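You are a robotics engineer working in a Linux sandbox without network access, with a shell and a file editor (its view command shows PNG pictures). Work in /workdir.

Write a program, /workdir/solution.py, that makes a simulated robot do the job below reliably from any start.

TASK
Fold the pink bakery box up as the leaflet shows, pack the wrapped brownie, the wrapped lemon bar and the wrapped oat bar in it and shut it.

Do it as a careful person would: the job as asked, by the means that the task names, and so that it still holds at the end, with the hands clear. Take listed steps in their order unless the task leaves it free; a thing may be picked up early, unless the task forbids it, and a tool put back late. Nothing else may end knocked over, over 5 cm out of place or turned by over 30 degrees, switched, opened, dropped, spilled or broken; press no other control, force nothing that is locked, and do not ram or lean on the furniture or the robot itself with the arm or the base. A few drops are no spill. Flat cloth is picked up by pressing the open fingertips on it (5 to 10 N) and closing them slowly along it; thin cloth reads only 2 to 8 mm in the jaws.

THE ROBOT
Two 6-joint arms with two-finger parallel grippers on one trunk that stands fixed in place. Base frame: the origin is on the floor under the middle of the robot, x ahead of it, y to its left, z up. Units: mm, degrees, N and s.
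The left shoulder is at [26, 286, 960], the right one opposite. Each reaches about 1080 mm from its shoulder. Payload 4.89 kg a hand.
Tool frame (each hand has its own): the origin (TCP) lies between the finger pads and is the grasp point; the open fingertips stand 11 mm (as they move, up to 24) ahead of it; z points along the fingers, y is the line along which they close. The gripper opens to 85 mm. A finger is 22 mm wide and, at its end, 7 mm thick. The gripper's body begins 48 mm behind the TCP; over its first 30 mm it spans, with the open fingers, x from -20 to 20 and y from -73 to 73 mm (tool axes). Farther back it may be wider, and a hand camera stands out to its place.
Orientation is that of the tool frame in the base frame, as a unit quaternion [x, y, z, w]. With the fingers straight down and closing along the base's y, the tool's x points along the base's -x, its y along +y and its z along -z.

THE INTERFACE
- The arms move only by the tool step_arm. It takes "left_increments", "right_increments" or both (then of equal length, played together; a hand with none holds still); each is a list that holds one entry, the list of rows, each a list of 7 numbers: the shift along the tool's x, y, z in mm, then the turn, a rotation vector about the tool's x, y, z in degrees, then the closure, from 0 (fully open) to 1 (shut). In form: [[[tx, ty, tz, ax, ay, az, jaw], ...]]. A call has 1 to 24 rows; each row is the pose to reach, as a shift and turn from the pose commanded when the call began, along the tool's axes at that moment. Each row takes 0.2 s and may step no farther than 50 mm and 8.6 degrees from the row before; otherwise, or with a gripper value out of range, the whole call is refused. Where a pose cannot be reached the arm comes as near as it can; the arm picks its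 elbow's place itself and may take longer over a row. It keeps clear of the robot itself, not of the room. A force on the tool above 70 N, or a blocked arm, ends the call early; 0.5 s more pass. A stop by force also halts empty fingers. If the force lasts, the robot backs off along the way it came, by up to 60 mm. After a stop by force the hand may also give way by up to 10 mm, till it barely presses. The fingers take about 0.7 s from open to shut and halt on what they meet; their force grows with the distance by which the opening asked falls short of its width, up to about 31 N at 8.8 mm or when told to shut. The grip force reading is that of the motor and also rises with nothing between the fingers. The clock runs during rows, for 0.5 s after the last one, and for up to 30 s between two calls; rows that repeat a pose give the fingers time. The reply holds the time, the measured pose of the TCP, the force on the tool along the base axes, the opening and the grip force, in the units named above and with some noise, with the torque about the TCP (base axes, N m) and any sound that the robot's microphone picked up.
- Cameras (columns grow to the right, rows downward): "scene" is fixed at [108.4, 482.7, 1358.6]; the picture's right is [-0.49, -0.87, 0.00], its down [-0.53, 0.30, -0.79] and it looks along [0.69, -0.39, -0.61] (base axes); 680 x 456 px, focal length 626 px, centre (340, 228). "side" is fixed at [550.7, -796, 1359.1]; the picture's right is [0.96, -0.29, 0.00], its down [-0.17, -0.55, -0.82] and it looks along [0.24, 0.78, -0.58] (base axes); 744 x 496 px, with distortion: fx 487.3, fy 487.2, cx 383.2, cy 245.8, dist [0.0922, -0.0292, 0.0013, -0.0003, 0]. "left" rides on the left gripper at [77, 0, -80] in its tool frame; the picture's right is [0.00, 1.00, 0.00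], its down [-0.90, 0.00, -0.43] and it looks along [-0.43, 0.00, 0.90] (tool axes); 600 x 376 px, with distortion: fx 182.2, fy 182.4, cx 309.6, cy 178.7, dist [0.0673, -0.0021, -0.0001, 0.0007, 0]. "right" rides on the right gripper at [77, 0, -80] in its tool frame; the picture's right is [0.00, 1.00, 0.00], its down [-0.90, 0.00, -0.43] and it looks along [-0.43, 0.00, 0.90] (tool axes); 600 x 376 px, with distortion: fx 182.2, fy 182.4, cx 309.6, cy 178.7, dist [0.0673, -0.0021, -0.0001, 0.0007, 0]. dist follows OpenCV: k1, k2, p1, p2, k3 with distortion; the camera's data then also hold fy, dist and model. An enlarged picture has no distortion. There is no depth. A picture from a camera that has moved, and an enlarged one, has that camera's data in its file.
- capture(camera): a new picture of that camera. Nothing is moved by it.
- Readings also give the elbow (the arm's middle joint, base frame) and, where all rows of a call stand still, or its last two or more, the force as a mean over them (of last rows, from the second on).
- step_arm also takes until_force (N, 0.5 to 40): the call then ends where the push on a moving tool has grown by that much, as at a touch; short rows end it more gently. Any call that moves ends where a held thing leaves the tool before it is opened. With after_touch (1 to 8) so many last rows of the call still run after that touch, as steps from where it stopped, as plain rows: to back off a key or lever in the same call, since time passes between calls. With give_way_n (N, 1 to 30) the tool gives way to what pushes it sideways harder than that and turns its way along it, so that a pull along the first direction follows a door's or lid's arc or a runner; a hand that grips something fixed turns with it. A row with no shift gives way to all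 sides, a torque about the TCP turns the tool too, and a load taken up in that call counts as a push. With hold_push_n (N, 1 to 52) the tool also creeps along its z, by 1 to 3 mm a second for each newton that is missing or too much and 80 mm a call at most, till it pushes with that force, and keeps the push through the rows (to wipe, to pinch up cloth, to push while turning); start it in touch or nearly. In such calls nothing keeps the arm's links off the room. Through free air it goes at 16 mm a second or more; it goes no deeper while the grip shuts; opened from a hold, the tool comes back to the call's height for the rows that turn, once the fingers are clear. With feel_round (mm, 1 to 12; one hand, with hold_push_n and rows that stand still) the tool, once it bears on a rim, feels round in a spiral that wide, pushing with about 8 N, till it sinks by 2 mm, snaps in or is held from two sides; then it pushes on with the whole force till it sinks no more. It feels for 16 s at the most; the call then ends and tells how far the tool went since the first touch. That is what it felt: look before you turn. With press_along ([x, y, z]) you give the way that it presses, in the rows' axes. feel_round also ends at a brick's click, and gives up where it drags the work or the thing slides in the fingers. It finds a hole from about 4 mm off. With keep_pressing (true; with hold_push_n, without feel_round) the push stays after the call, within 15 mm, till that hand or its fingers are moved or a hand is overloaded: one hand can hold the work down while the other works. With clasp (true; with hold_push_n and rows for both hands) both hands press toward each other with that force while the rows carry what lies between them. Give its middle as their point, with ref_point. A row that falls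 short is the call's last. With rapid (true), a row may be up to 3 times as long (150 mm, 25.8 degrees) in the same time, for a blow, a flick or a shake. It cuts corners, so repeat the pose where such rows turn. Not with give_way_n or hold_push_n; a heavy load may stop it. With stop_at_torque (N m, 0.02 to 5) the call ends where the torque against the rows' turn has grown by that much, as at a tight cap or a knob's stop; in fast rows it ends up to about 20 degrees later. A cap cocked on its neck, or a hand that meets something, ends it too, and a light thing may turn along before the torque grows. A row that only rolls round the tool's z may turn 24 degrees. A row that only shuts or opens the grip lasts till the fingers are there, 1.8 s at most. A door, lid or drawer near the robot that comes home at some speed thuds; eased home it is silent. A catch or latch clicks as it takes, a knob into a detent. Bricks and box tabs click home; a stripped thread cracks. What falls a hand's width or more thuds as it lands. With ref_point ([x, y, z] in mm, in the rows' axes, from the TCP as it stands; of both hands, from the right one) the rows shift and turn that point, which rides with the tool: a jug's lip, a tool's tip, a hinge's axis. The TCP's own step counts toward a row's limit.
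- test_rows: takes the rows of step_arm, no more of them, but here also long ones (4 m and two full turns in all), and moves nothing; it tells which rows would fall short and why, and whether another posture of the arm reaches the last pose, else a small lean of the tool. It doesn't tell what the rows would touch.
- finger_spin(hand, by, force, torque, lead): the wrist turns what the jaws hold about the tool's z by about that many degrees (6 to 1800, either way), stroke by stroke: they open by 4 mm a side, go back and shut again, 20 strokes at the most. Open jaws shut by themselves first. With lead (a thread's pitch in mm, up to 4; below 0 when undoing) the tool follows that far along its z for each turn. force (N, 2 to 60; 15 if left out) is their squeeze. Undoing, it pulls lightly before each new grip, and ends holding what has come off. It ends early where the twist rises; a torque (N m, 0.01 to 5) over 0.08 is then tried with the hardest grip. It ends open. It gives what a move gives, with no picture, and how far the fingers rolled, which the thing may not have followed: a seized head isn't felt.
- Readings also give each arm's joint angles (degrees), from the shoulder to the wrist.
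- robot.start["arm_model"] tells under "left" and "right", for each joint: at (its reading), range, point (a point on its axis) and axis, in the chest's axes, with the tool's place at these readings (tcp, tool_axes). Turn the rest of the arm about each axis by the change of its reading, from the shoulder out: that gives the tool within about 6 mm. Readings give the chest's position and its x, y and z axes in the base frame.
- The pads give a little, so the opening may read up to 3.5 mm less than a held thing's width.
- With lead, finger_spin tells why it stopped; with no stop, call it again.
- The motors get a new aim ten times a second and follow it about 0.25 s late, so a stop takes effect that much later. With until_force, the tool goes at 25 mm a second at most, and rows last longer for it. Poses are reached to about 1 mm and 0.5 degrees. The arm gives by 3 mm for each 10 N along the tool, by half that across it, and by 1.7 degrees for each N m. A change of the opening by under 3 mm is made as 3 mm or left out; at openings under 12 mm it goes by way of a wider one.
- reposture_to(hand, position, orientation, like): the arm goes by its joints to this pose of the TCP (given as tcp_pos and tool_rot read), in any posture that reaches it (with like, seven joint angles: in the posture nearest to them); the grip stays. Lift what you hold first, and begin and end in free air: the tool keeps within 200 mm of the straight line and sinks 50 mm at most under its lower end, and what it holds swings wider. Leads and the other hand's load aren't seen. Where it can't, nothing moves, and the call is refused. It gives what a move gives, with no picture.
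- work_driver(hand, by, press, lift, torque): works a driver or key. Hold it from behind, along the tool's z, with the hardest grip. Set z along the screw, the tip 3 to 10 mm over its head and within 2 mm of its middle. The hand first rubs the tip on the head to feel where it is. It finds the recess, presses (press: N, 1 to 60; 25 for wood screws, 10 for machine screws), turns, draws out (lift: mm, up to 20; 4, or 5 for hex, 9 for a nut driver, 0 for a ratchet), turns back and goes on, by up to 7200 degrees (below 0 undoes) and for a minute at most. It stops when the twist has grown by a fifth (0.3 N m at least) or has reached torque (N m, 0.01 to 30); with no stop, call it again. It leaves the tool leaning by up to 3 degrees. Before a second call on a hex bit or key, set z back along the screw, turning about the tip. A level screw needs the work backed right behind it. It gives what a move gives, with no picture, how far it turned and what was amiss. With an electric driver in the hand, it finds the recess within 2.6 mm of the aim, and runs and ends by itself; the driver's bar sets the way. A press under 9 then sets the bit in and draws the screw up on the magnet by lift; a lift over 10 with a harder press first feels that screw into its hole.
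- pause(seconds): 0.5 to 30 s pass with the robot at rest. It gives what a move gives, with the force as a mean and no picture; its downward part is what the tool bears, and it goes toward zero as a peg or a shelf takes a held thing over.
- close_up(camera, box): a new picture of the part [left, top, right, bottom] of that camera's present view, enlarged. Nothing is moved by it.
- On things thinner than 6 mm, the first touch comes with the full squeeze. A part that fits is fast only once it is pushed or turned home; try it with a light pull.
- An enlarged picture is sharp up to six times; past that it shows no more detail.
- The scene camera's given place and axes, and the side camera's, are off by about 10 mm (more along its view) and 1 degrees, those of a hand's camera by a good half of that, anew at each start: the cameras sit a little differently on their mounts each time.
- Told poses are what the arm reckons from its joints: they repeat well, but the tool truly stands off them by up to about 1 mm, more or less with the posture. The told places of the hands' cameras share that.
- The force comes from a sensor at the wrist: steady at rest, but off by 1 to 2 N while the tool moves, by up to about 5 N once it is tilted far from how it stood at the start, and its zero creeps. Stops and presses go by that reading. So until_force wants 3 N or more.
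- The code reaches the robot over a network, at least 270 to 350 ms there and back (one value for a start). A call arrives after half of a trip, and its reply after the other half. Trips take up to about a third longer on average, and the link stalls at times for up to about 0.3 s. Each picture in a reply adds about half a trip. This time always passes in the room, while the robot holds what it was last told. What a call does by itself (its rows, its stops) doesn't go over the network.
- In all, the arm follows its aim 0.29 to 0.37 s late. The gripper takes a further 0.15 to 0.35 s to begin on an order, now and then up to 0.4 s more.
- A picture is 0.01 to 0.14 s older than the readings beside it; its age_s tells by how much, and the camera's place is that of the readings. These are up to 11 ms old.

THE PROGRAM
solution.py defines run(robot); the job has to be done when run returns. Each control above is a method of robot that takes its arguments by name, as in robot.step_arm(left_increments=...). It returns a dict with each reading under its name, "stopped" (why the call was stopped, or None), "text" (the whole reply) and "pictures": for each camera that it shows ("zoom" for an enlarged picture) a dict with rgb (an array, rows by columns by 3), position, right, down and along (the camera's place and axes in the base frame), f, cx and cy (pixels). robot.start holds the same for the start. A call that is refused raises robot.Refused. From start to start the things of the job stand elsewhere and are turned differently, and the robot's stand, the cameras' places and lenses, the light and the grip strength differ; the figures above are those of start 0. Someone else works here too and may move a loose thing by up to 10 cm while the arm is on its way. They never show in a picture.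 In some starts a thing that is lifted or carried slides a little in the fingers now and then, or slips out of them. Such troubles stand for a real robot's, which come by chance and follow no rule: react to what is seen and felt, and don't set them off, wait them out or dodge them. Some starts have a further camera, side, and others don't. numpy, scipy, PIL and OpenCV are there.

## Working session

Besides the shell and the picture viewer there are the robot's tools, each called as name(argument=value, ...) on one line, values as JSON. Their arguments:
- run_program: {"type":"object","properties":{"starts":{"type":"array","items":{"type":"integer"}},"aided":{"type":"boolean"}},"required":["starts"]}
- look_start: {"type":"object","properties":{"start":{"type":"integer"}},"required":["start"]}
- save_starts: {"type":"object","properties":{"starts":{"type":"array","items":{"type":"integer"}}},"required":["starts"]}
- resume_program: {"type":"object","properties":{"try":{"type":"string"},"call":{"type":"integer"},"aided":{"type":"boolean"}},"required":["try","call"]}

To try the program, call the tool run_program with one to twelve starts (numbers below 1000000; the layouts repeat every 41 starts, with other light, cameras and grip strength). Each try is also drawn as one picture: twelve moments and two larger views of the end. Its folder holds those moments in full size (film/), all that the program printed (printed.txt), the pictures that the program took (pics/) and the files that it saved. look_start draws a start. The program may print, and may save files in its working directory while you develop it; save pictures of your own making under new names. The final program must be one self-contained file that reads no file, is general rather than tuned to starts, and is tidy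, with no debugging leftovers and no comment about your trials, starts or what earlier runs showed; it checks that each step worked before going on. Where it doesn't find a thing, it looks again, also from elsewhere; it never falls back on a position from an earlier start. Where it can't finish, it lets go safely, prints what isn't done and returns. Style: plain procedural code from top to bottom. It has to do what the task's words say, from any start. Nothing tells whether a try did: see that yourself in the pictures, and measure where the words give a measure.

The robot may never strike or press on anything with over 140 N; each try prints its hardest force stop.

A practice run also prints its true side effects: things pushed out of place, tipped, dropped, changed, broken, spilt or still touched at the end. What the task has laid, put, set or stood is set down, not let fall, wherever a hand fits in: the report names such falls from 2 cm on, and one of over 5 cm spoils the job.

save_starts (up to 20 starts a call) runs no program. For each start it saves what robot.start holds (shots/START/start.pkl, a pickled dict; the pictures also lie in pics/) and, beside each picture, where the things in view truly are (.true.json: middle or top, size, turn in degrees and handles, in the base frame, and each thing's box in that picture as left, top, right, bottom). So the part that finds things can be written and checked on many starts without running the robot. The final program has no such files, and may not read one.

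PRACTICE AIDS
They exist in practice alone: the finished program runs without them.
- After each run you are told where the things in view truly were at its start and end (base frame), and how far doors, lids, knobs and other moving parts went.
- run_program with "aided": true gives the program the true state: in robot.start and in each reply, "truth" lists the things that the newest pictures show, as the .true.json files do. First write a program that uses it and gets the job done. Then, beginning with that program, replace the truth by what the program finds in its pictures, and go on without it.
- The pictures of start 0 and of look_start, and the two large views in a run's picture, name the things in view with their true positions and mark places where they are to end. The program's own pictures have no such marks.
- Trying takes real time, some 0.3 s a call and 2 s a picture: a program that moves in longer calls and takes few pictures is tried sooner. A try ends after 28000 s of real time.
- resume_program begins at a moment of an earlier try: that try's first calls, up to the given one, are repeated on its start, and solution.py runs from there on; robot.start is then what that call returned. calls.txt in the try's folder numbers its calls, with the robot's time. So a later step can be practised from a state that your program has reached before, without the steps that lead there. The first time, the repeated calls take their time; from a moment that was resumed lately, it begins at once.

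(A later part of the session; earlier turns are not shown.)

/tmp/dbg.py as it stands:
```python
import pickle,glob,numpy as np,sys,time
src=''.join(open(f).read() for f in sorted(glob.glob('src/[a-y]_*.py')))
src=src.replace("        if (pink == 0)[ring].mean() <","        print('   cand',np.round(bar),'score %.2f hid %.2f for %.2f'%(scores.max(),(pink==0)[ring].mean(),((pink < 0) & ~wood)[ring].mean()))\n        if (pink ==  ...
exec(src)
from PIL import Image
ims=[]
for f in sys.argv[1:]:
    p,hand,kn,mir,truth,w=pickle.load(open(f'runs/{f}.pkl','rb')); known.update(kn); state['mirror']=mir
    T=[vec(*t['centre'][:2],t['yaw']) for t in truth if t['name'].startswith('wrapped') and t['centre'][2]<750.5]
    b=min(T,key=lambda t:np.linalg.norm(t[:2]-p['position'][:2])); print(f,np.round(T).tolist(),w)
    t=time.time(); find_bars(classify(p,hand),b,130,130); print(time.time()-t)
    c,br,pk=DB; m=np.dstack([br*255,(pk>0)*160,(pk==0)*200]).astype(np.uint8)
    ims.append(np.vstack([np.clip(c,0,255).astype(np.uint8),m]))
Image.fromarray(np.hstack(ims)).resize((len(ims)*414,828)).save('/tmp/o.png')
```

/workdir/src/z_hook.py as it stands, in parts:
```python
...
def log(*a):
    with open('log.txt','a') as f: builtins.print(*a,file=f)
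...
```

```bash
cd /workdir; cat > lg.sh <<'EOF'
#!/bin/bash
# lg.sh run from_pattern to_pattern
awk -v a="$2" -v b="$3" '$0~a{on=1} on&&$0~b&&!($0~a){exit} on' runs/$1/log.txt | grep -v "^snap" | sed 's/stopped in row [0-9]* ([a-z]* hand): //; s/; the commanded pose now//; s/  */ /g' | cut -c1-${4:-190}
EOF
chmod +x lg.sh; ./lg.sh 034_start35 "=== fold_front" "=== fold_wings" | grep -v "lock_front\|let_go" | head -52; echo; ./lg.sh 034_start35 "=== fold_flap" "zzz" | grep -v "pick_up\]\|set_down\|carry\]"
```

```text
=== fold_front at call 154 t=407
[157 418s pin] L[-0.0,20.0,8.8] F=[0.5,-0.4,0.6] g=44.7/0.1 
[158 421s pin] L[0.7,19.7,6.8] F=[-4.2,1.7,34.9] g=46.8/7.4 
[160 427s pry] R[-0.5,-181.7,2.5] e=[0,0,5] F=[1.2,-0.3,1.0] g=44.7/0.5 touch 
[161 428s pry] R[-0.3,-181.8,2.8] F=[1.0,0.8,2.0] g=44.7/0.0 
[162 430s pry] R[0.0,-179.5,2.8] e=[0,-13,1] F=[0.2,0.2,1.9] g=44.7/0.1 touch 
[163 432s pry] R[0.7,-176.1,2.6] F=[1.0,-0.7,3.0] g=45.2/0.4 
[165 440s pry] R[0.5,-163.6,53.4] e=[0,0,-2] F=[1.0,0.8,0.2] g=44.7/0.0 
[166 442s raise_front_wall] R[0.9,-182.1,3.3] e=[1,0,-2] F=[0.6,0.3,0.7] g=44.7/0.1 
[167 447s raise_front_wall] R[0.3,-54.3,90.6] e=[0,1,-2] F=[0.6,0.0,0.1] g=44.7/0.1 WT=1 IW=10
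[168 451s raise_front_wall] R[0.5,-164.1,115.2] F=[0.5,-0.2,-0.1] g=44.7/0.1 
[171 464s roll_front_wall] R[1.1,-84.1,15.1] F=[0.6,-0.1,0.6] g=9.9/0.1 
>>> the front wall is not up.
fit#[24] q=0.79 [721.1, -108.4, 92.3] err=[1.1, 0.6, 0.3] 
fit#[24] q=0.72 [721.1, -108.3, 92.3] err=[1.1, 0.7, 0.3] {'front wall': 30} 
=== fold_front at call 182 t=489
[185 499s pin] L[-0.2,20.1,7.8] F=[0.4,-0.1,0.7] g=46.0/0.1 
[186 502s pin] L[0.5,20.0,6.9] F=[-5.2,1.9,34.9] g=46.3/10.0 
[188 509s raise_front_wall] R[-0.8,-182.1,5.3] F=[0.6,-0.1,0.5] g=45.2/0.1 
[189 513s raise_front_wall] R[-0.6,-55.2,93.2] F=[0.5,-1.1,3.2] g=45.2/0.7 LFE=87 RS=80 FW=78 RFE=87 WT=16 IW=29
[190 517s raise_front_wall] R[-1.1,-164.2,117.4] F=[0.7,0.4,-0.1] g=45.2/0.1 LFE=83 FW=37 RFE=84 WT=6 IW=15
[193 531s roll_front_wall] R[0.1,-74.0,39.2] e=[0,9,23] F=[-8.6,18.7,46.3] g=30.7/36.3 LS=83 LFE=90 RS=83 FW=89 RFE=90 WT=19 IW=109
fit#[26] q=0.94 [726.9, -111.7, 91.8] err=[3.9, -0.7, 0.8] 
fit#[26] q=0.93 [726.7, -110.5, 91.8] err=[3.7, 0.5, 0.8] {'front wall': 88} 
=== stand_back_wall at call 211 t=573
[214 582s pin] R[-0.0,183.6,8.4] F=[0.3,1.6,2.8] g=44.7/0.1 
[215 584s pin] R[0.8,183.9,7.5] F=[-7.5,0.4,35.5] g=46.8/11.3 
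[217 591s pry] L[-0.8,332.4,2.2] e=[-1,0,4] F=[0.2,-0.6,1.2] g=45.2/0.1 touch 
[218 592s pry] L[0.0,332.5,2.0] F=[0.5,0.1,0.5] g=45.2/0.0 
[219 595s pry] L[0.2,324.2,1.8] e=[0,7,0] F=[-0.8,0.6,0.4] g=45.2/0.1 touch 
[220 597s pry] L[0.2,323.0,1.6] e=[0,4,-1] F=[-0.3,12.0,-0.2] g=46.8/5.9 
[222 605s pry] L[0.2,315.7,44.6] F=[0.1,0.1,0.3] g=45.2/0.0 LF=18
[223 606s get_behind] L[-0.2,337.4,51.4] F=[-0.7,0.3,-0.1] g=45.2/0.0 
[224 608s get_behind] L[-0.2,331.1,5.8] F=[0.2,-0.2,-0.3] g=45.2/0.0 
[225 611s take_flap] L[0.1,307.0,29.2] F=[-0.7,4.4,0.0] g=45.5/2.0 LF=52
[226 615s take_flap] L[-0.2,315.2,19.8] F=[0.8,2.5,2.1] g=3.1/39.5 LF=55
[230 622s pin] R[0.2,-0.2,8.4] F=[0.0,1.2,3.0] g=43.9/0.0 
[231 624s pin] R[1.1,-0.1,7.6] F=[-6.3,-0.2,36.1] g=46.3/9.2 
[233 632s stand_back_wall] L[0.2,91.5,239.6] F=[4.6,1.3,-3.6] g=2.9/39.6 LBE=89 BW=83 RBE=89 LF=10
[235 640s stand_back_wall] L[0.6,315.2,25.2] F=[0.6,0.9,1.9] g=2.9/39.6 LBE=83 RBE=84 LF=54
[236 647s pause] L[0.8,315.1,25.2] F=[0.3,0.4,1.6] g=2.9/39.7 R[1.6,0.1,7.6] F=[-4.5,0.5,35.8] g=46.0/8.3 
[237 650s stand_back_wall] L[0.1,350.0,83.5] F=[0.6,0.7,0.8] g=29.9/0.1 BW=9 LF=28
fit#[28] q=0.77 [731.1, -111.7, 92.3] err=[4.1, 0.3, 0.3] 
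fit#[28] q=0.92 [730.8, -110.9, 92.2] err=[3.8, 1.1, 0.2] {'back wall': 8, 'flap': 33} 

=== fold_flap at call 278 t=767
[281 776s pin] R[-0.5,184.6,8.9] F=[1.1,0.7,0.3] g=45.2/0.0 
[282 778s pin] R[0.9,184.6,7.6] F=[-4.5,-0.3,33.5] g=46.8/7.3 
[284 785s get_behind] L[-0.4,326.8,15.0] F=[0.6,0.7,-0.3] g=45.2/0.1 
[285 790s take_flap] L[-0.2,282.5,37.0] F=[0.1,2.7,-0.6] g=27.3/1.1 LF=101
[286 793s take_flap] L[-0.2,302.4,23.8] F=[0.7,2.2,1.2] g=3.1/39.7 LF=90
[290 800s pin] R[-0.6,0.5,8.5] F=[0.0,1.3,2.8] g=44.7/0.1 
[291 803s pin] R[-0.1,0.7,7.8] F=[-7.1,2.9,36.8] g=46.3/10.3 
[293 810s fold_flap] L[2.4,124.1,230.0] e=[3,6,-1] F=[5.9,-1.1,-9.2] g=2.9/39.5 left hand out of reach, approached as far as the arm can: ro LBE=88 BW=72 RBE=88 LF=45 WT=92
>>> a pose is out of reach.
[295 815s let_go] L[2.3,121.2,232.5] F=[0.6,1.2,-0.9] g=46.0/0.0 LBE=83 BW=11 L=-2 RBE=84
[296 818s let_go] R[-1.2,1.1,62.1] e=[-2,1,-16] F=[1.1,0.7,-0.1] g=47.3/0.1 
fit#[32] q=0.65 [736.8, -111.0, 92.3] err=[3.8, 1.0, 0.3] LF=48
fit#[32] q=0.84 [736.8, -111.0, 92.3] err=[3.8, 1.0, 0.3] {'back wall': 11, 'flap': 55} 
=== fold_flap at call 298 t=823
[301 832s pin] R[-0.0,185.0,8.4] F=[0.3,0.2,1.8] g=45.2/0.0 L=-0
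[302 835s pin] R[0.7,185.1,7.6] F=[-6.4,0.7,36.5] g=46.8/11.4 
[304 840s get_behind] L[2.9,322.5,34.4] e=[3,5,6] F=[0.3,0.6,-0.3] g=46.0/0.1 
[305 844s take_flap] L[2.1,286.3,41.4] e=[2,4,5] F=[1.0,0.5,-0.6] g=26.0/0.0 
[306 848s take_flap] L[2.1,307.9,29.1] e=[2,5,6] F=[0.8,0.1,-0.4] g=0.0/32.9 
>>> the flap was not between the fingers.
[308 852s let_go] L[2.1,307.4,101.7] F=[0.5,0.2,-0.9] g=46.0/0.1 LF=42
[309 855s let_go] R[0.0,184.9,59.9] e=[-1,0,-18] F=[0.4,0.6,0.1] g=47.3/0.1 BW=15
fit#[34] q=0.73 [736.7, -111.1, 92.5] err=[3.7, 0.9, 0.5] 
fit#[34] q=0.85 [736.8, -111.1, 92.4] err=[3.8, 0.9, 0.4] {'back wall': 14, 'flap': 45} 
=== pack at call 311 t=860
bars#35 [675, -390, 164]e(2,-1,0)
bars#36 [675, -390, 164]e(2,-1,0)
holds True
true bars {'brownie': ([-76.0, -275.0, 51.0], 72, 0), 'lemon': ([75.0, -298.0, 9.0], 8, 0), 'oat': ([182.0, 333.0, 9.0], 38, 0)}
holds True
true bars {'brownie': ([32.0, -1.0, 48.0], 1, 0), 'lemon': ([75.0, -298.0, 9.0], 8, 0), 'oat': ([182.0, 333.0, 9.0], 38, 0)}
fit#[39] q=0.87 [736.7, -110.8, 92.4] err=[3.7, 1.2, 0.4] 
fit#[39] q=0.87 [736.7, -110.8, 92.4] err=[3.7, 1.2, 0.4] {'back wall': 15} 
bars#40 [824, -406, 100]e(0,0,0)
bars#41 [824, -406, 100]e(0,0,0)
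holds True
true bars {'brownie': ([32.0, -3.0, 12.0], 1, 0), 'lemon': ([75.0, -299.0, 51.0], 8, 0), 'oat': ([182.0, 332.0, 9.0], 38, 0)}
holds True
true bars {'brownie': ([32.0, -3.0, 12.0], 1, 0), 'lemon': ([12.0, -134.0, 9.0], -76, 0), 'oat': ([182.0, 332.0, 9.0], 38, 0)}
fit#[44] q=0.82 [736.9, -110.7, 92.4] err=[3.9, 1.3, 0.4] 
fit#[44] q=0.82 [736.9, -110.7, 92.4] err=[3.9, 1.3, 0.4] {'back wall': 14} 
bars#45 [906, 230, 130]e(1,1,0)
bars#46 [756, -246, 18]e(2,-2,2)
bars#47 [756, -248, 18]e(2,-4,2)
bars#48 
bars#49 [756, -246, 16]e(2,-2,0)
bars#50 
bars#51 [756, -246, 16]e(2,-2,0)
bars#52 
>>> a bar was not where it had been seen.
[374 1001s let_go] L[-62.4,334.1,209.5] F=[1.0,1.0,-0.1] g=44.7/0.1 
[375 1004s let_go] R[13.3,-136.1,126.3] F=[0.5,0.9,-0.6] g=85.3/0.0 
fit#[53] q=0.82 [737.0, -110.8, 92.4] err=[4.0, 1.2, 0.4] 
fit#[53] q=0.83 [736.9, -110.7, 92.4] err=[3.9, 1.3, 0.4] {'back wall': 14} 
bars#54 [906, 230, 130]e(1,1,0)
bars#55 [756, -246, 18]e(2,-2,2)
bars#56 [756, -246, 16]e(2,-2,0)
bars#57 
bars#58 [756, -246, 16]e(2,-2,0)
bars#59 
bars#60 [756, -246, 16]e(2,-2,0)
bars#61 
>>> a bar was not where it had been seen.
[394 1043s let_go] L[-62.5,332.5,210.4] F=[0.7,0.5,-0.4] g=44.7/0.0 
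[395 1046s let_go] R[13.2,-135.9,127.9] F=[0.5,0.2,-0.5] g=85.3/0.2 
fit#[62] q=0.83 [736.9, -110.8, 92.4] err=[3.9, 1.2, 0.4] 
fit#[62] q=0.83 [736.9, -110.7, 92.4] err=[3.9, 1.3, 0.4] {'back wall': 14} 
bars#63 [906, 230, 130]e(1,1,0)
bars#64 [756, -246, 18]e(2,-2,2)
bars#65 [756, -246, 16]e(2,-2,0)
bars#66 
bars#67 [756, -246, 16]e(2,-2,0)
bars#68 
bars#69 [756, -246, 14]e(2,-2,-2)
bars#70 
>>> a bar was not where it had been seen.
[414 1086s let_go] L[-63.0,333.1,210.3] F=[0.4,-0.7,-1.0] g=44.7/0.1 
[415 1088s let_go] R[13.5,-135.8,126.0] F=[0.2,0.5,0.3] g=85.3/0.1 
fit#[71] q=0.85 [737.0, -110.6, 92.4] err=[4.0, 1.4, 0.4] 
fit#[71] q=0.82 [737.0, -110.9, 92.4] err=[4.0, 1.1, 0.4] {'back wall': 15} 
bars#72 [906, 232, 130]e(1,3,0)
bars#73 [756, -246, 18]e(2,-2,2)
>>> a bar could not be laid in the box.
[422 1104s let_go] L[-128.1,447.8,369.4] F=[2.2,0.6,0.0] g=84.8/0.0 
[423 1106s let_go] R[-155.1,-210.4,370.9] F=[1.1,1.4,-0.4] g=85.3/0.2 
>>> Not done: pack the bars, shut the lid
```

```bash
cd /workdir; ./lg.sh 034_start12 "=== pack" "zzz" | grep -v "g=66\|set_down\|carry\]"; echo; grep "pick_up\]\|carry\]\|set_down\]\|spread\|true bars" runs/034_start14/log.txt | grep -v "g=66" | cut -c1-170
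```

```text
=== pack at call 249 t=746
bars#26 [962, -352, 144]e(-1,1,1)
bars#27 [962, -352, 142]e(-1,1,-1)
[257 764s pick_up] R[248.3,-242.9,5.8] F=[-0.9,-0.3,-0.7] g=46.4/0.0 
[258 766s pick_up] R[248.3,-243.0,4.9] F=[-1.1,-0.3,-0.7] g=39.6/2.0 
[259 770s pick_up] R[248.3,-243.0,4.9] F=[-0.8,-0.4,-0.5] g=39.3/4.1 
[260 772s pick_up] R[248.3,-243.0,46.7] F=[-1.2,-0.3,-2.1] g=39.3/3.7 
holds True
true bars {'brownie': ([-4.0, -382.0, 9.0], -31, 0), 'lemon': ([249.0, -244.0, 51.0], 52, 0), 'oat': ([-21.0, 456.0, 9.0], 30, 0)}
holds True
true bars {'brownie': ([-4.0, -382.0, 9.0], -31, 0), 'lemon': ([34.0, 1.0, 47.0], 0, 0), 'oat': ([-21.0, 456.0, 9.0], 30, 0)}
fit#[30] q=0.84 [715.3, -107.6, 89.9] err=[2.3, 0.4, -0.1] 
fit#[30] q=0.84 [715.2, -107.5, 89.9] err=[2.2, 0.5, -0.1] {'back wall': 22} 
bars#31 [710, -490, 58]e(0,0,-1)
bars#32 [710, -490, 60]e(0,0,1)
[280 816s pick_up] R[-2.8,-382.0,6.3] F=[-0.8,-0.2,-0.1] g=46.4/0.0 
[281 820s pick_up] R[-2.9,-382.0,5.5] F=[-0.5,-0.5,0.0] g=38.1/0.8 
[282 824s pick_up] R[-2.9,-381.9,5.7] F=[-0.5,-0.2,0.2] g=36.7/1.2 
[283 828s pick_up] R[-2.9,-381.9,4.8] F=[-0.4,-0.2,0.3] g=37.2/1.1 
[284 830s pick_up] R[-3.0,-382.1,47.0] F=[-0.8,-0.3,-2.2] g=37.2/0.5 
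holds True
true bars {'brownie': ([-3.0, -383.0, 51.0], -30, 0), 'lemon': ([34.0, 1.0, 12.0], 0, 0), 'oat': ([-21.0, 455.0, 9.0], 30, 0)}
holds True
true bars {'brownie': ([-23.0, -167.0, 9.0], -40, 0), 'lemon': ([34.0, 3.0, 12.0], 0, 0), 'oat': ([-21.0, 455.0, 9.0], 30, 0)}
fit#[35] q=0.66 [715.5, -106.9, 89.6] err=[2.5, -1.9, 0.6] 
fit#[35] q=0.79 [715.2, -104.6, 89.5] err=[2.2, 0.4, 0.5] {'back wall': 21} 
bars#36 [696, 348, 118]e(1,0,-2)
bars#37 [692, -274, 52]e(0,0,2) [752, -104, 90]e(3,1,0)
bars#38 [694, -274, 48]e(2,0,-2)
bars#39 
bars#40 [694, -274, 48]e(2,0,-2)
bars#41 
bars#42 [692, -274, 50]e(0,0,0)
bars#43 
>>> a bar was not where it had been seen.
[313 894s let_go] L[-57.9,331.1,209.9] F=[-0.1,0.6,-0.5] g=44.9/0.1 
[314 897s let_go] R[-21.8,-170.0,126.8] F=[-1.1,-0.2,-1.7] g=84.8/0.1 
fit#[44] q=0.80 [715.1, -104.3, 89.5] err=[2.1, 0.7, 0.5] 
fit#[44] q=0.78 [715.1, -104.3, 89.5] err=[2.1, 0.7, 0.5] {'back wall': 21} 
bars#45 [696, 350, 118]e(1,2,-2)
bars#46 [692, -274, 52]e(0,0,2) [752, -104, 90]e(3,1,0)
bars#47 [694, -274, 48]e(2,0,-2)
bars#48 
bars#49 [694, -274, 48]e(2,0,-2)
bars#50 
bars#51 [694, -274, 48]e(2,0,-2)
bars#52 
>>> a bar was not where it had been seen.
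[333 941s let_go] L[-58.4,329.5,210.2] F=[0.1,0.6,-0.1] g=44.9/0.1 
[334 943s let_go] R[-19.8,-170.0,127.1] F=[-0.1,-0.3,-1.9] g=84.8/0.0 
fit#[53] q=0.82 [715.2, -104.4, 89.5] err=[2.2, 0.6, 0.5] 
fit#[53] q=0.81 [715.2, -104.4, 89.5] err=[2.2, 0.6, 0.5] {'back wall': 21} 
bars#54 [696, 348, 118]e(1,0,-2)
bars#55 [692, -274, 52]e(0,0,2) [752, -104, 90]e(3,1,0)
bars#56 [692, -274, 50]e(0,0,0)
bars#57 
bars#58 [694, -274, 48]e(2,0,-2)
bars#59 
bars#60 [694, -274, 48]e(2,0,-2)
bars#61 
>>> a bar was not where it had been seen.
[353 987s let_go] L[-58.2,329.4,209.9] F=[-0.3,0.6,-0.4] g=44.9/0.0 
[354 990s let_go] R[-19.8,-169.8,126.6] F=[-0.7,-0.3,-1.6] g=84.8/0.0 
fit#[62] q=0.83 [715.0, -104.7, 89.4] err=[2.0, 0.3, 0.4] 
fit#[62] q=0.82 [715.1, -104.6, 89.4] err=[2.1, 0.4, 0.4] {'back wall': 20} 
bars#63 [696, 348, 118]e(1,0,-2)
bars#64 [692, -274, 52]e(0,0,2) [752, -102, 88]e(3,3,-2)
>>> a bar could not be laid in the box.
[361 1008s let_go] L[-128.9,434.0,369.9] F=[-1.4,-0.5,-1.2] g=84.8/0.1 
[362 1010s let_go] R[-123.4,-225.1,369.6] F=[0.1,-0.1,-0.5] g=84.8/0.0 
>>> Not done: pack the bars, shut the lid

[24 54s pick_up] L[64.0,408.8,5.9] F=[0.1,0.3,0.0] g=46.1/0.0  
[25 58s pick_up] L[64.0,408.8,5.0] F=[0.1,-0.0,0.5] g=39.2/2.6  
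[26 60s pick_up] L[63.6,409.1,46.6] F=[0.0,0.1,-1.3] g=38.7/2.9  
true bars {'brownie': ([9.0, -359.0, 9.0], 80, 0), 'lemon': ([153.0, -266.0, 9.0], 2, 0), 'oat': ([64.0, 409.0, 51.0], 39, 0)}
[29 64s carry] L[100.5,433.1,40.7] F=[0.0,0.1,-0.6] g=38.7/2.4  
true bars {'brownie': ([9.0, -359.0, 9.0], 80, 0), 'lemon': ([153.0, -266.0, 9.0], 2, 0), 'oat': ([101.0, 433.0, 45.0], 39, 0)}
[31 66s carry] L[100.4,433.2,22.3] F=[-0.2,0.1,-0.6] g=38.7/2.2  
[32 68s set_down] L[100.5,433.3,5.2] F=[0.3,-0.1,-0.4] g=39.2/2.4  
[33 71s set_down] L[100.5,433.3,9.0] F=[0.3,0.1,0.0] g=60.0/0.1  
[34 72s set_down] L[100.2,433.2,83.6] F=[0.3,0.4,-0.4] g=60.0/0.1  
[265 741s pick_up] R[233.0,-258.0,4.8] F=[-0.6,0.4,-0.3] g=46.4/0.0  
[267 747s pick_up] R[232.9,-257.0,4.8] F=[0.4,-0.2,-0.2] g=38.7/2.6  
[268 750s pick_up] R[233.0,-256.9,46.1] F=[-0.4,0.4,-2.2] g=38.7/3.3  
true bars {'brownie': ([104.0, -367.0, 9.0], 88, 0), 'lemon': ([234.0, -257.0, 51.0], 11, 0), 'oat': ([97.0, 430.0, 9.0], 47, 0)}
[273 764s carry] R[33.3,0.2,43.3] F=[-0.4,-0.3,-1.6] g=38.7/2.9  
true bars {'brownie': ([104.0, -367.0, 9.0], 88, 0), 'lemon': ([33.0, 1.0, 48.0], 0, 0), 'oat': ([97.0, 430.0, 9.0], 47, 0)}
[275 766s carry] R[33.0,0.2,25.9] F=[-0.7,0.3,-1.2] g=38.7/3.2  
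[276 768s set_down] R[33.3,0.2,7.5] F=[-0.1,-0.4,-0.2] g=38.7/2.6  
[277 770s set_down] R[33.4,0.1,8.4] F=[0.6,-0.4,-0.8] g=44.8/0.0  
[278 772s set_down] R[33.1,0.1,84.1] F=[-1.8,-0.3,-1.6] g=44.8/0.0  
[286 788s pick_up] R[104.7,-366.5,32.2] F=[-0.4,-0.0,-0.7] g=65.6/0.1  
[287 790s pick_up] R[104.8,-366.5,12.5] F=[-0.8,-0.6,-0.5] g=65.6/0.0  
[288 792s pick_up] R[104.8,-366.3,6.0] F=[-0.1,-0.4,-0.9] g=46.4/0.0  
[289 795s pick_up] R[104.9,-366.4,4.6] F=[-0.1,-0.6,-0.8] g=38.4/1.0  
[290 798s pick_up] R[105.0,-366.4,4.7] F=[-0.2,-0.2,-0.4] g=38.1/0.7  
[291 801s pick_up] R[105.0,-366.4,4.8] F=[0.3,-0.5,-0.3] g=37.1/1.5  
[292 804s pick_up] R[104.5,-366.5,46.5] F=[-1.2,0.4,-1.4] g=37.1/1.2  
true bars {'brownie': ([105.0, -366.0, 50.0], 89, 0), 'lemon': ([33.0, 1.0, 12.0], 0, 0), 'oat': ([97.0, 431.0, 9.0], 47, 0)}
[297 815s carry] R[-32.9,0.0,43.7] F=[-0.4,-0.3,-1.5] g=37.1/1.2  
true bars {'brownie': ([-33.0, 0.0, 48.0], 0, 0), 'lemon': ([33.0, 1.0, 12.0], 0, 0), 'oat': ([97.0, 431.0, 9.0], 47, 0)}
[299 817s carry] R[-32.8,0.1,25.2] F=[-0.6,0.1,-1.4] g=37.1/0.6  
[300 819s set_down] R[-32.6,0.1,8.0] F=[0.1,-0.3,-0.8] g=37.1/0.9  
[301 822s set_down] R[-32.6,0.1,9.1] F=[0.2,0.0,-0.6] g=45.1/0.0  
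[302 823s set_down] R[-32.7,-0.2,83.9] F=[-0.5,0.7,-0.5] g=45.1/0.1  
[306 835s spread_bars] R[0.1,-0.0,9.0] F=[-0.2,0.1,-0.2] g=0.0/26.8  
[307 840s spread_bars] R[-0.1,-0.1,79.8] F=[-0.3,0.1,-0.8] g=35.5/0.1  
[313 853s pick_up] L[94.2,431.2,33.9] F=[0.3,-0.3,0.6] g=65.9/0.0  
[314 855s pick_up] L[94.2,430.8,13.6] F=[0.1,-0.2,1.0] g=65.9/0.0  
[315 857s pick_up] L[94.4,431.0,7.5] F=[0.4,0.1,0.7] g=46.4/0.1  
[316 860s pick_up] L[94.4,431.0,6.6] F=[0.5,0.2,0.6] g=39.2/1.9  
[318 867s pick_up] L[94.4,430.9,4.6] F=[0.3,-0.1,0.1] g=37.6/0.1  
[319 870s pick_up] L[94.4,430.9,4.6] F=[0.3,-0.1,0.3] g=36.5/0.0  
[320 872s pick_up] L[94.5,430.9,46.9] F=[0.5,-0.2,0.1] g=36.5/0.0  
true bars {'brownie': ([-55.0, 0.0, 12.0], 1, 0), 'lemon': ([55.0, 1.0, 12.0], -1, 0), 'oat': ([96.0, 430.0, 9.0], 47, 0)}
[322 876s set_down] L[95.0,431.0,24.5] F=[-0.2,-0.5,0.6] g=36.5/0.0  
[323 878s set_down] L[94.9,430.9,28.4] F=[0.0,-0.5,0.3] g=60.5/0.0  
[324 880s set_down] L[94.4,430.9,103.7] F=[0.0,-0.1,0.0] g=60.5/0.1  
[331 893s pick_up] L[95.2,428.7,6.2] F=[0.5,-0.3,0.3] g=46.4/0.0  
[332 897s pick_up] L[95.2,428.7,5.1] F=[0.3,-0.2,0.5] g=38.4/0.1  
[333 900s pick_up] L[95.2,428.7,5.0] F=[0.5,-0.3,0.3] g=37.1/0.0  
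[334 903s pick_up] L[95.2,428.7,4.9] F=[0.6,-0.3,0.3] g=36.5/0.4  
[335 906s pick_up] L[94.7,428.7,46.5] F=[0.2,-0.2,0.0] g=36.5/0.1  
true bars {'brownie': ([-55.0, 0.0, 12.0], 1, 0), 'lemon': ([55.0, 1.0, 12.0], -1, 0), 'oat': ([95.0, 429.0, 9.0], 45, 0)}
[337 909s set_down] L[94.8,428.9,24.3] F=[0.2,-0.4,0.3] g=36.5/0.1  
[338 911s set_down] L[94.8,428.9,28.4] F=[0.3,-0.3,0.4] g=60.5/0.0  
[339 913s set_down] L[94.8,428.6,103.4] F=[0.3,-0.2,-0.2] g=60.5/0.0  
[346 926s pick_up] L[92.9,428.6,5.9] F=[0.2,-0.3,0.5] g=46.1/0.1  
[347 929s pick_up] L[92.8,428.5,4.8] F=[0.2,-0.5,0.3] g=38.1/0.0  
[348 932s pick_up] L[92.9,428.5,4.6] F=[0.2,-0.3,0.3] g=36.8/0.1  
[349 935s pick_up] L[92.9,428.5,4.6] F=[0.3,-0.2,0.2] g=36.5/0.9  
[350 938s pick_up] L[92.7,428.8,46.5] F=[0.2,-0.3,-1.0] g=36.5/0.4  
true bars {'brownie': ([-55.0, 0.0, 12.0], 1, 0), 'lemon': ([55.0, 1.0, 12.0], -1, 0), 'oat': ([93.0, 428.0, 51.0], 45, 0)}
[355 950s carry] L[0.3,0.1,43.4] F=[0.3,-0.4,0.0] g=36.5/0.6  
true bars {'brownie': ([-55.0, 0.0, 12.0], 1, 0), 'lemon': ([55.0, 1.0, 12.0], -1, 0), 'oat': ([-0.0, -1.0, 48.0], 1, 0)}
[357 952s carry] L[0.5,0.3,25.3] F=[0.6,-0.3,-0.3] g=36.5/0.9  
[358 954s set_down] L[0.3,0.2,7.3] F=[0.2,-0.4,0.5] g=36.5/0.3  
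[359 956s set_down] L[0.3,0.2,8.6] F=[0.5,-0.2,0.7] g=45.1/0.1  
[360 958s set_down] L[0.6,0.4,83.8] F=[0.1,0.0,-0.4] g=45.1/0.1  
```

```bash
cd /workdir; sed -i 's/^src=src.replace.*/src=src.replace("        if score > 0.6 and","        print(\x27   cand\x27,np.round(bar),round(float(scores[spot]),2),round(float(score),2))\\n        if score > 0.6 and").replace("    bars = []\\n    while scores.max() > 0.6","    bars = []; global DB; DB=(colour,bright,pink)\\n    while scores.max() > 0.4")/' /tmp/dbg.py; python3 /tmp/dbg.py 034_start12/c39 034_start35/c48 034_start35/c47; grep -n "\[3[34][0-9] " runs/034_start35/log.txt | cut -c1-150 | head -20;  grep -n "\[2[89][0-9] " runs/034_start12/log.txt | cut -c1-150 | tail -7
```

```text
034_start12/c39 [[692.0, -274.0, -130.0], [695.0, 348.0, -60.0]] ['hover_over', 'pick_up']
   cand [ 694. -274.   48.] 0.7 0.57
   cand [ 610. -276.   58.] 0.52 0.25
   cand [ 578. -180.   90.] 0.46 0.15
   cand [ 588. -244.  104.] 0.44 0.17
   cand [580. -76.  90.] 0.43 0.08
0.8434147834777832
034_start35/c48 [[754.0, -244.0, -164.0], [905.0, 229.0, 130.0]] ['hover_over', 'pick_up']
   cand [ 730. -260.    2.] 0.58 0.48
   cand [ 792. -240.   30.] 0.45 0.37
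   cand [ 762. -120.   56.] 0.4 0.15
0.7862606048583984
034_start35/c47 [[754.0, -244.0, -164.0], [905.0, 229.0, 130.0]] ['hover_over', 'pick_up']
   cand [ 756. -248.   18.] 0.73 0.67
   cand [ 620. -122.   90.] 0.73 0.49
   cand [ 772. -110.   92.] 0.69 0.56
   cand [618. -60.  98.] 0.55 0.28
0.7640113830566406
233:[330 905s carry] R[33.4,0.0,24.9] F=[0.4,0.2,-0.5] g=35.6/2.0  
234:[331 907s set_down] R[33.4,0.0,6.8] F=[0.6,0.2,-0.7] g=35.6/1.7  
235:[332 909s set_down] R[33.4,0.0,8.0] F=[0.3,0.1,0.2] g=45.2/0.0  
236:[333 911s set_down] R[33.1,-0.1,83.6] F=[0.5,0.7,-0.2] g=45.2/0.2  
241:[341 928s pick_up] R[75.2,-298.2,31.4] F=[-0.2,0.9,0.6] g=66.3/0.0  
242:[342 930s pick_up] R[75.5,-298.3,11.2] F=[0.8,0.4,0.9] g=66.3/0.1  
243:[343 932s pick_up] R[75.6,-298.0,4.9] F=[0.9,0.4,0.7] g=46.3/0.0  
244:[344 935s pick_up] R[75.6,-298.0,4.0] F=[1.3,0.1,1.0] g=39.3/3.2  
245:[345 938s pick_up] R[75.5,-298.0,46.6] F=[1.4,0.0,-1.2] g=39.3/3.4  
193:[283 828s pick_up] R[-2.9,-381.9,4.8] F=[-0.4,-0.2,0.3] g=37.2/1.1  
194:[284 830s pick_up] R[-3.0,-382.1,47.0] F=[-0.8,-0.3,-2.2] g=37.2/0.5  
197:[289 842s carry] R[-33.0,-0.2,43.7] F=[-1.0,-0.1,-0.6] g=36.7/0.0  BW=21
200:[291 844s carry] R[-33.3,-0.2,25.6] F=[-0.4,-0.2,-0.4] g=36.7/0.0  
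201:[292 847s set_down] R[-32.9,-0.2,7.3] F=[-0.7,0.1,-0.6] g=36.7/0.0  
202:[293 849s set_down] R[-32.9,-0.2,8.3] F=[-0.6,0.3,-0.7] g=44.9/0.0  
203:[294 850s set_down] R[-33.1,-0.6,83.4] F=[-0.7,-0.1,-1.0] g=44.9/0.0  
```

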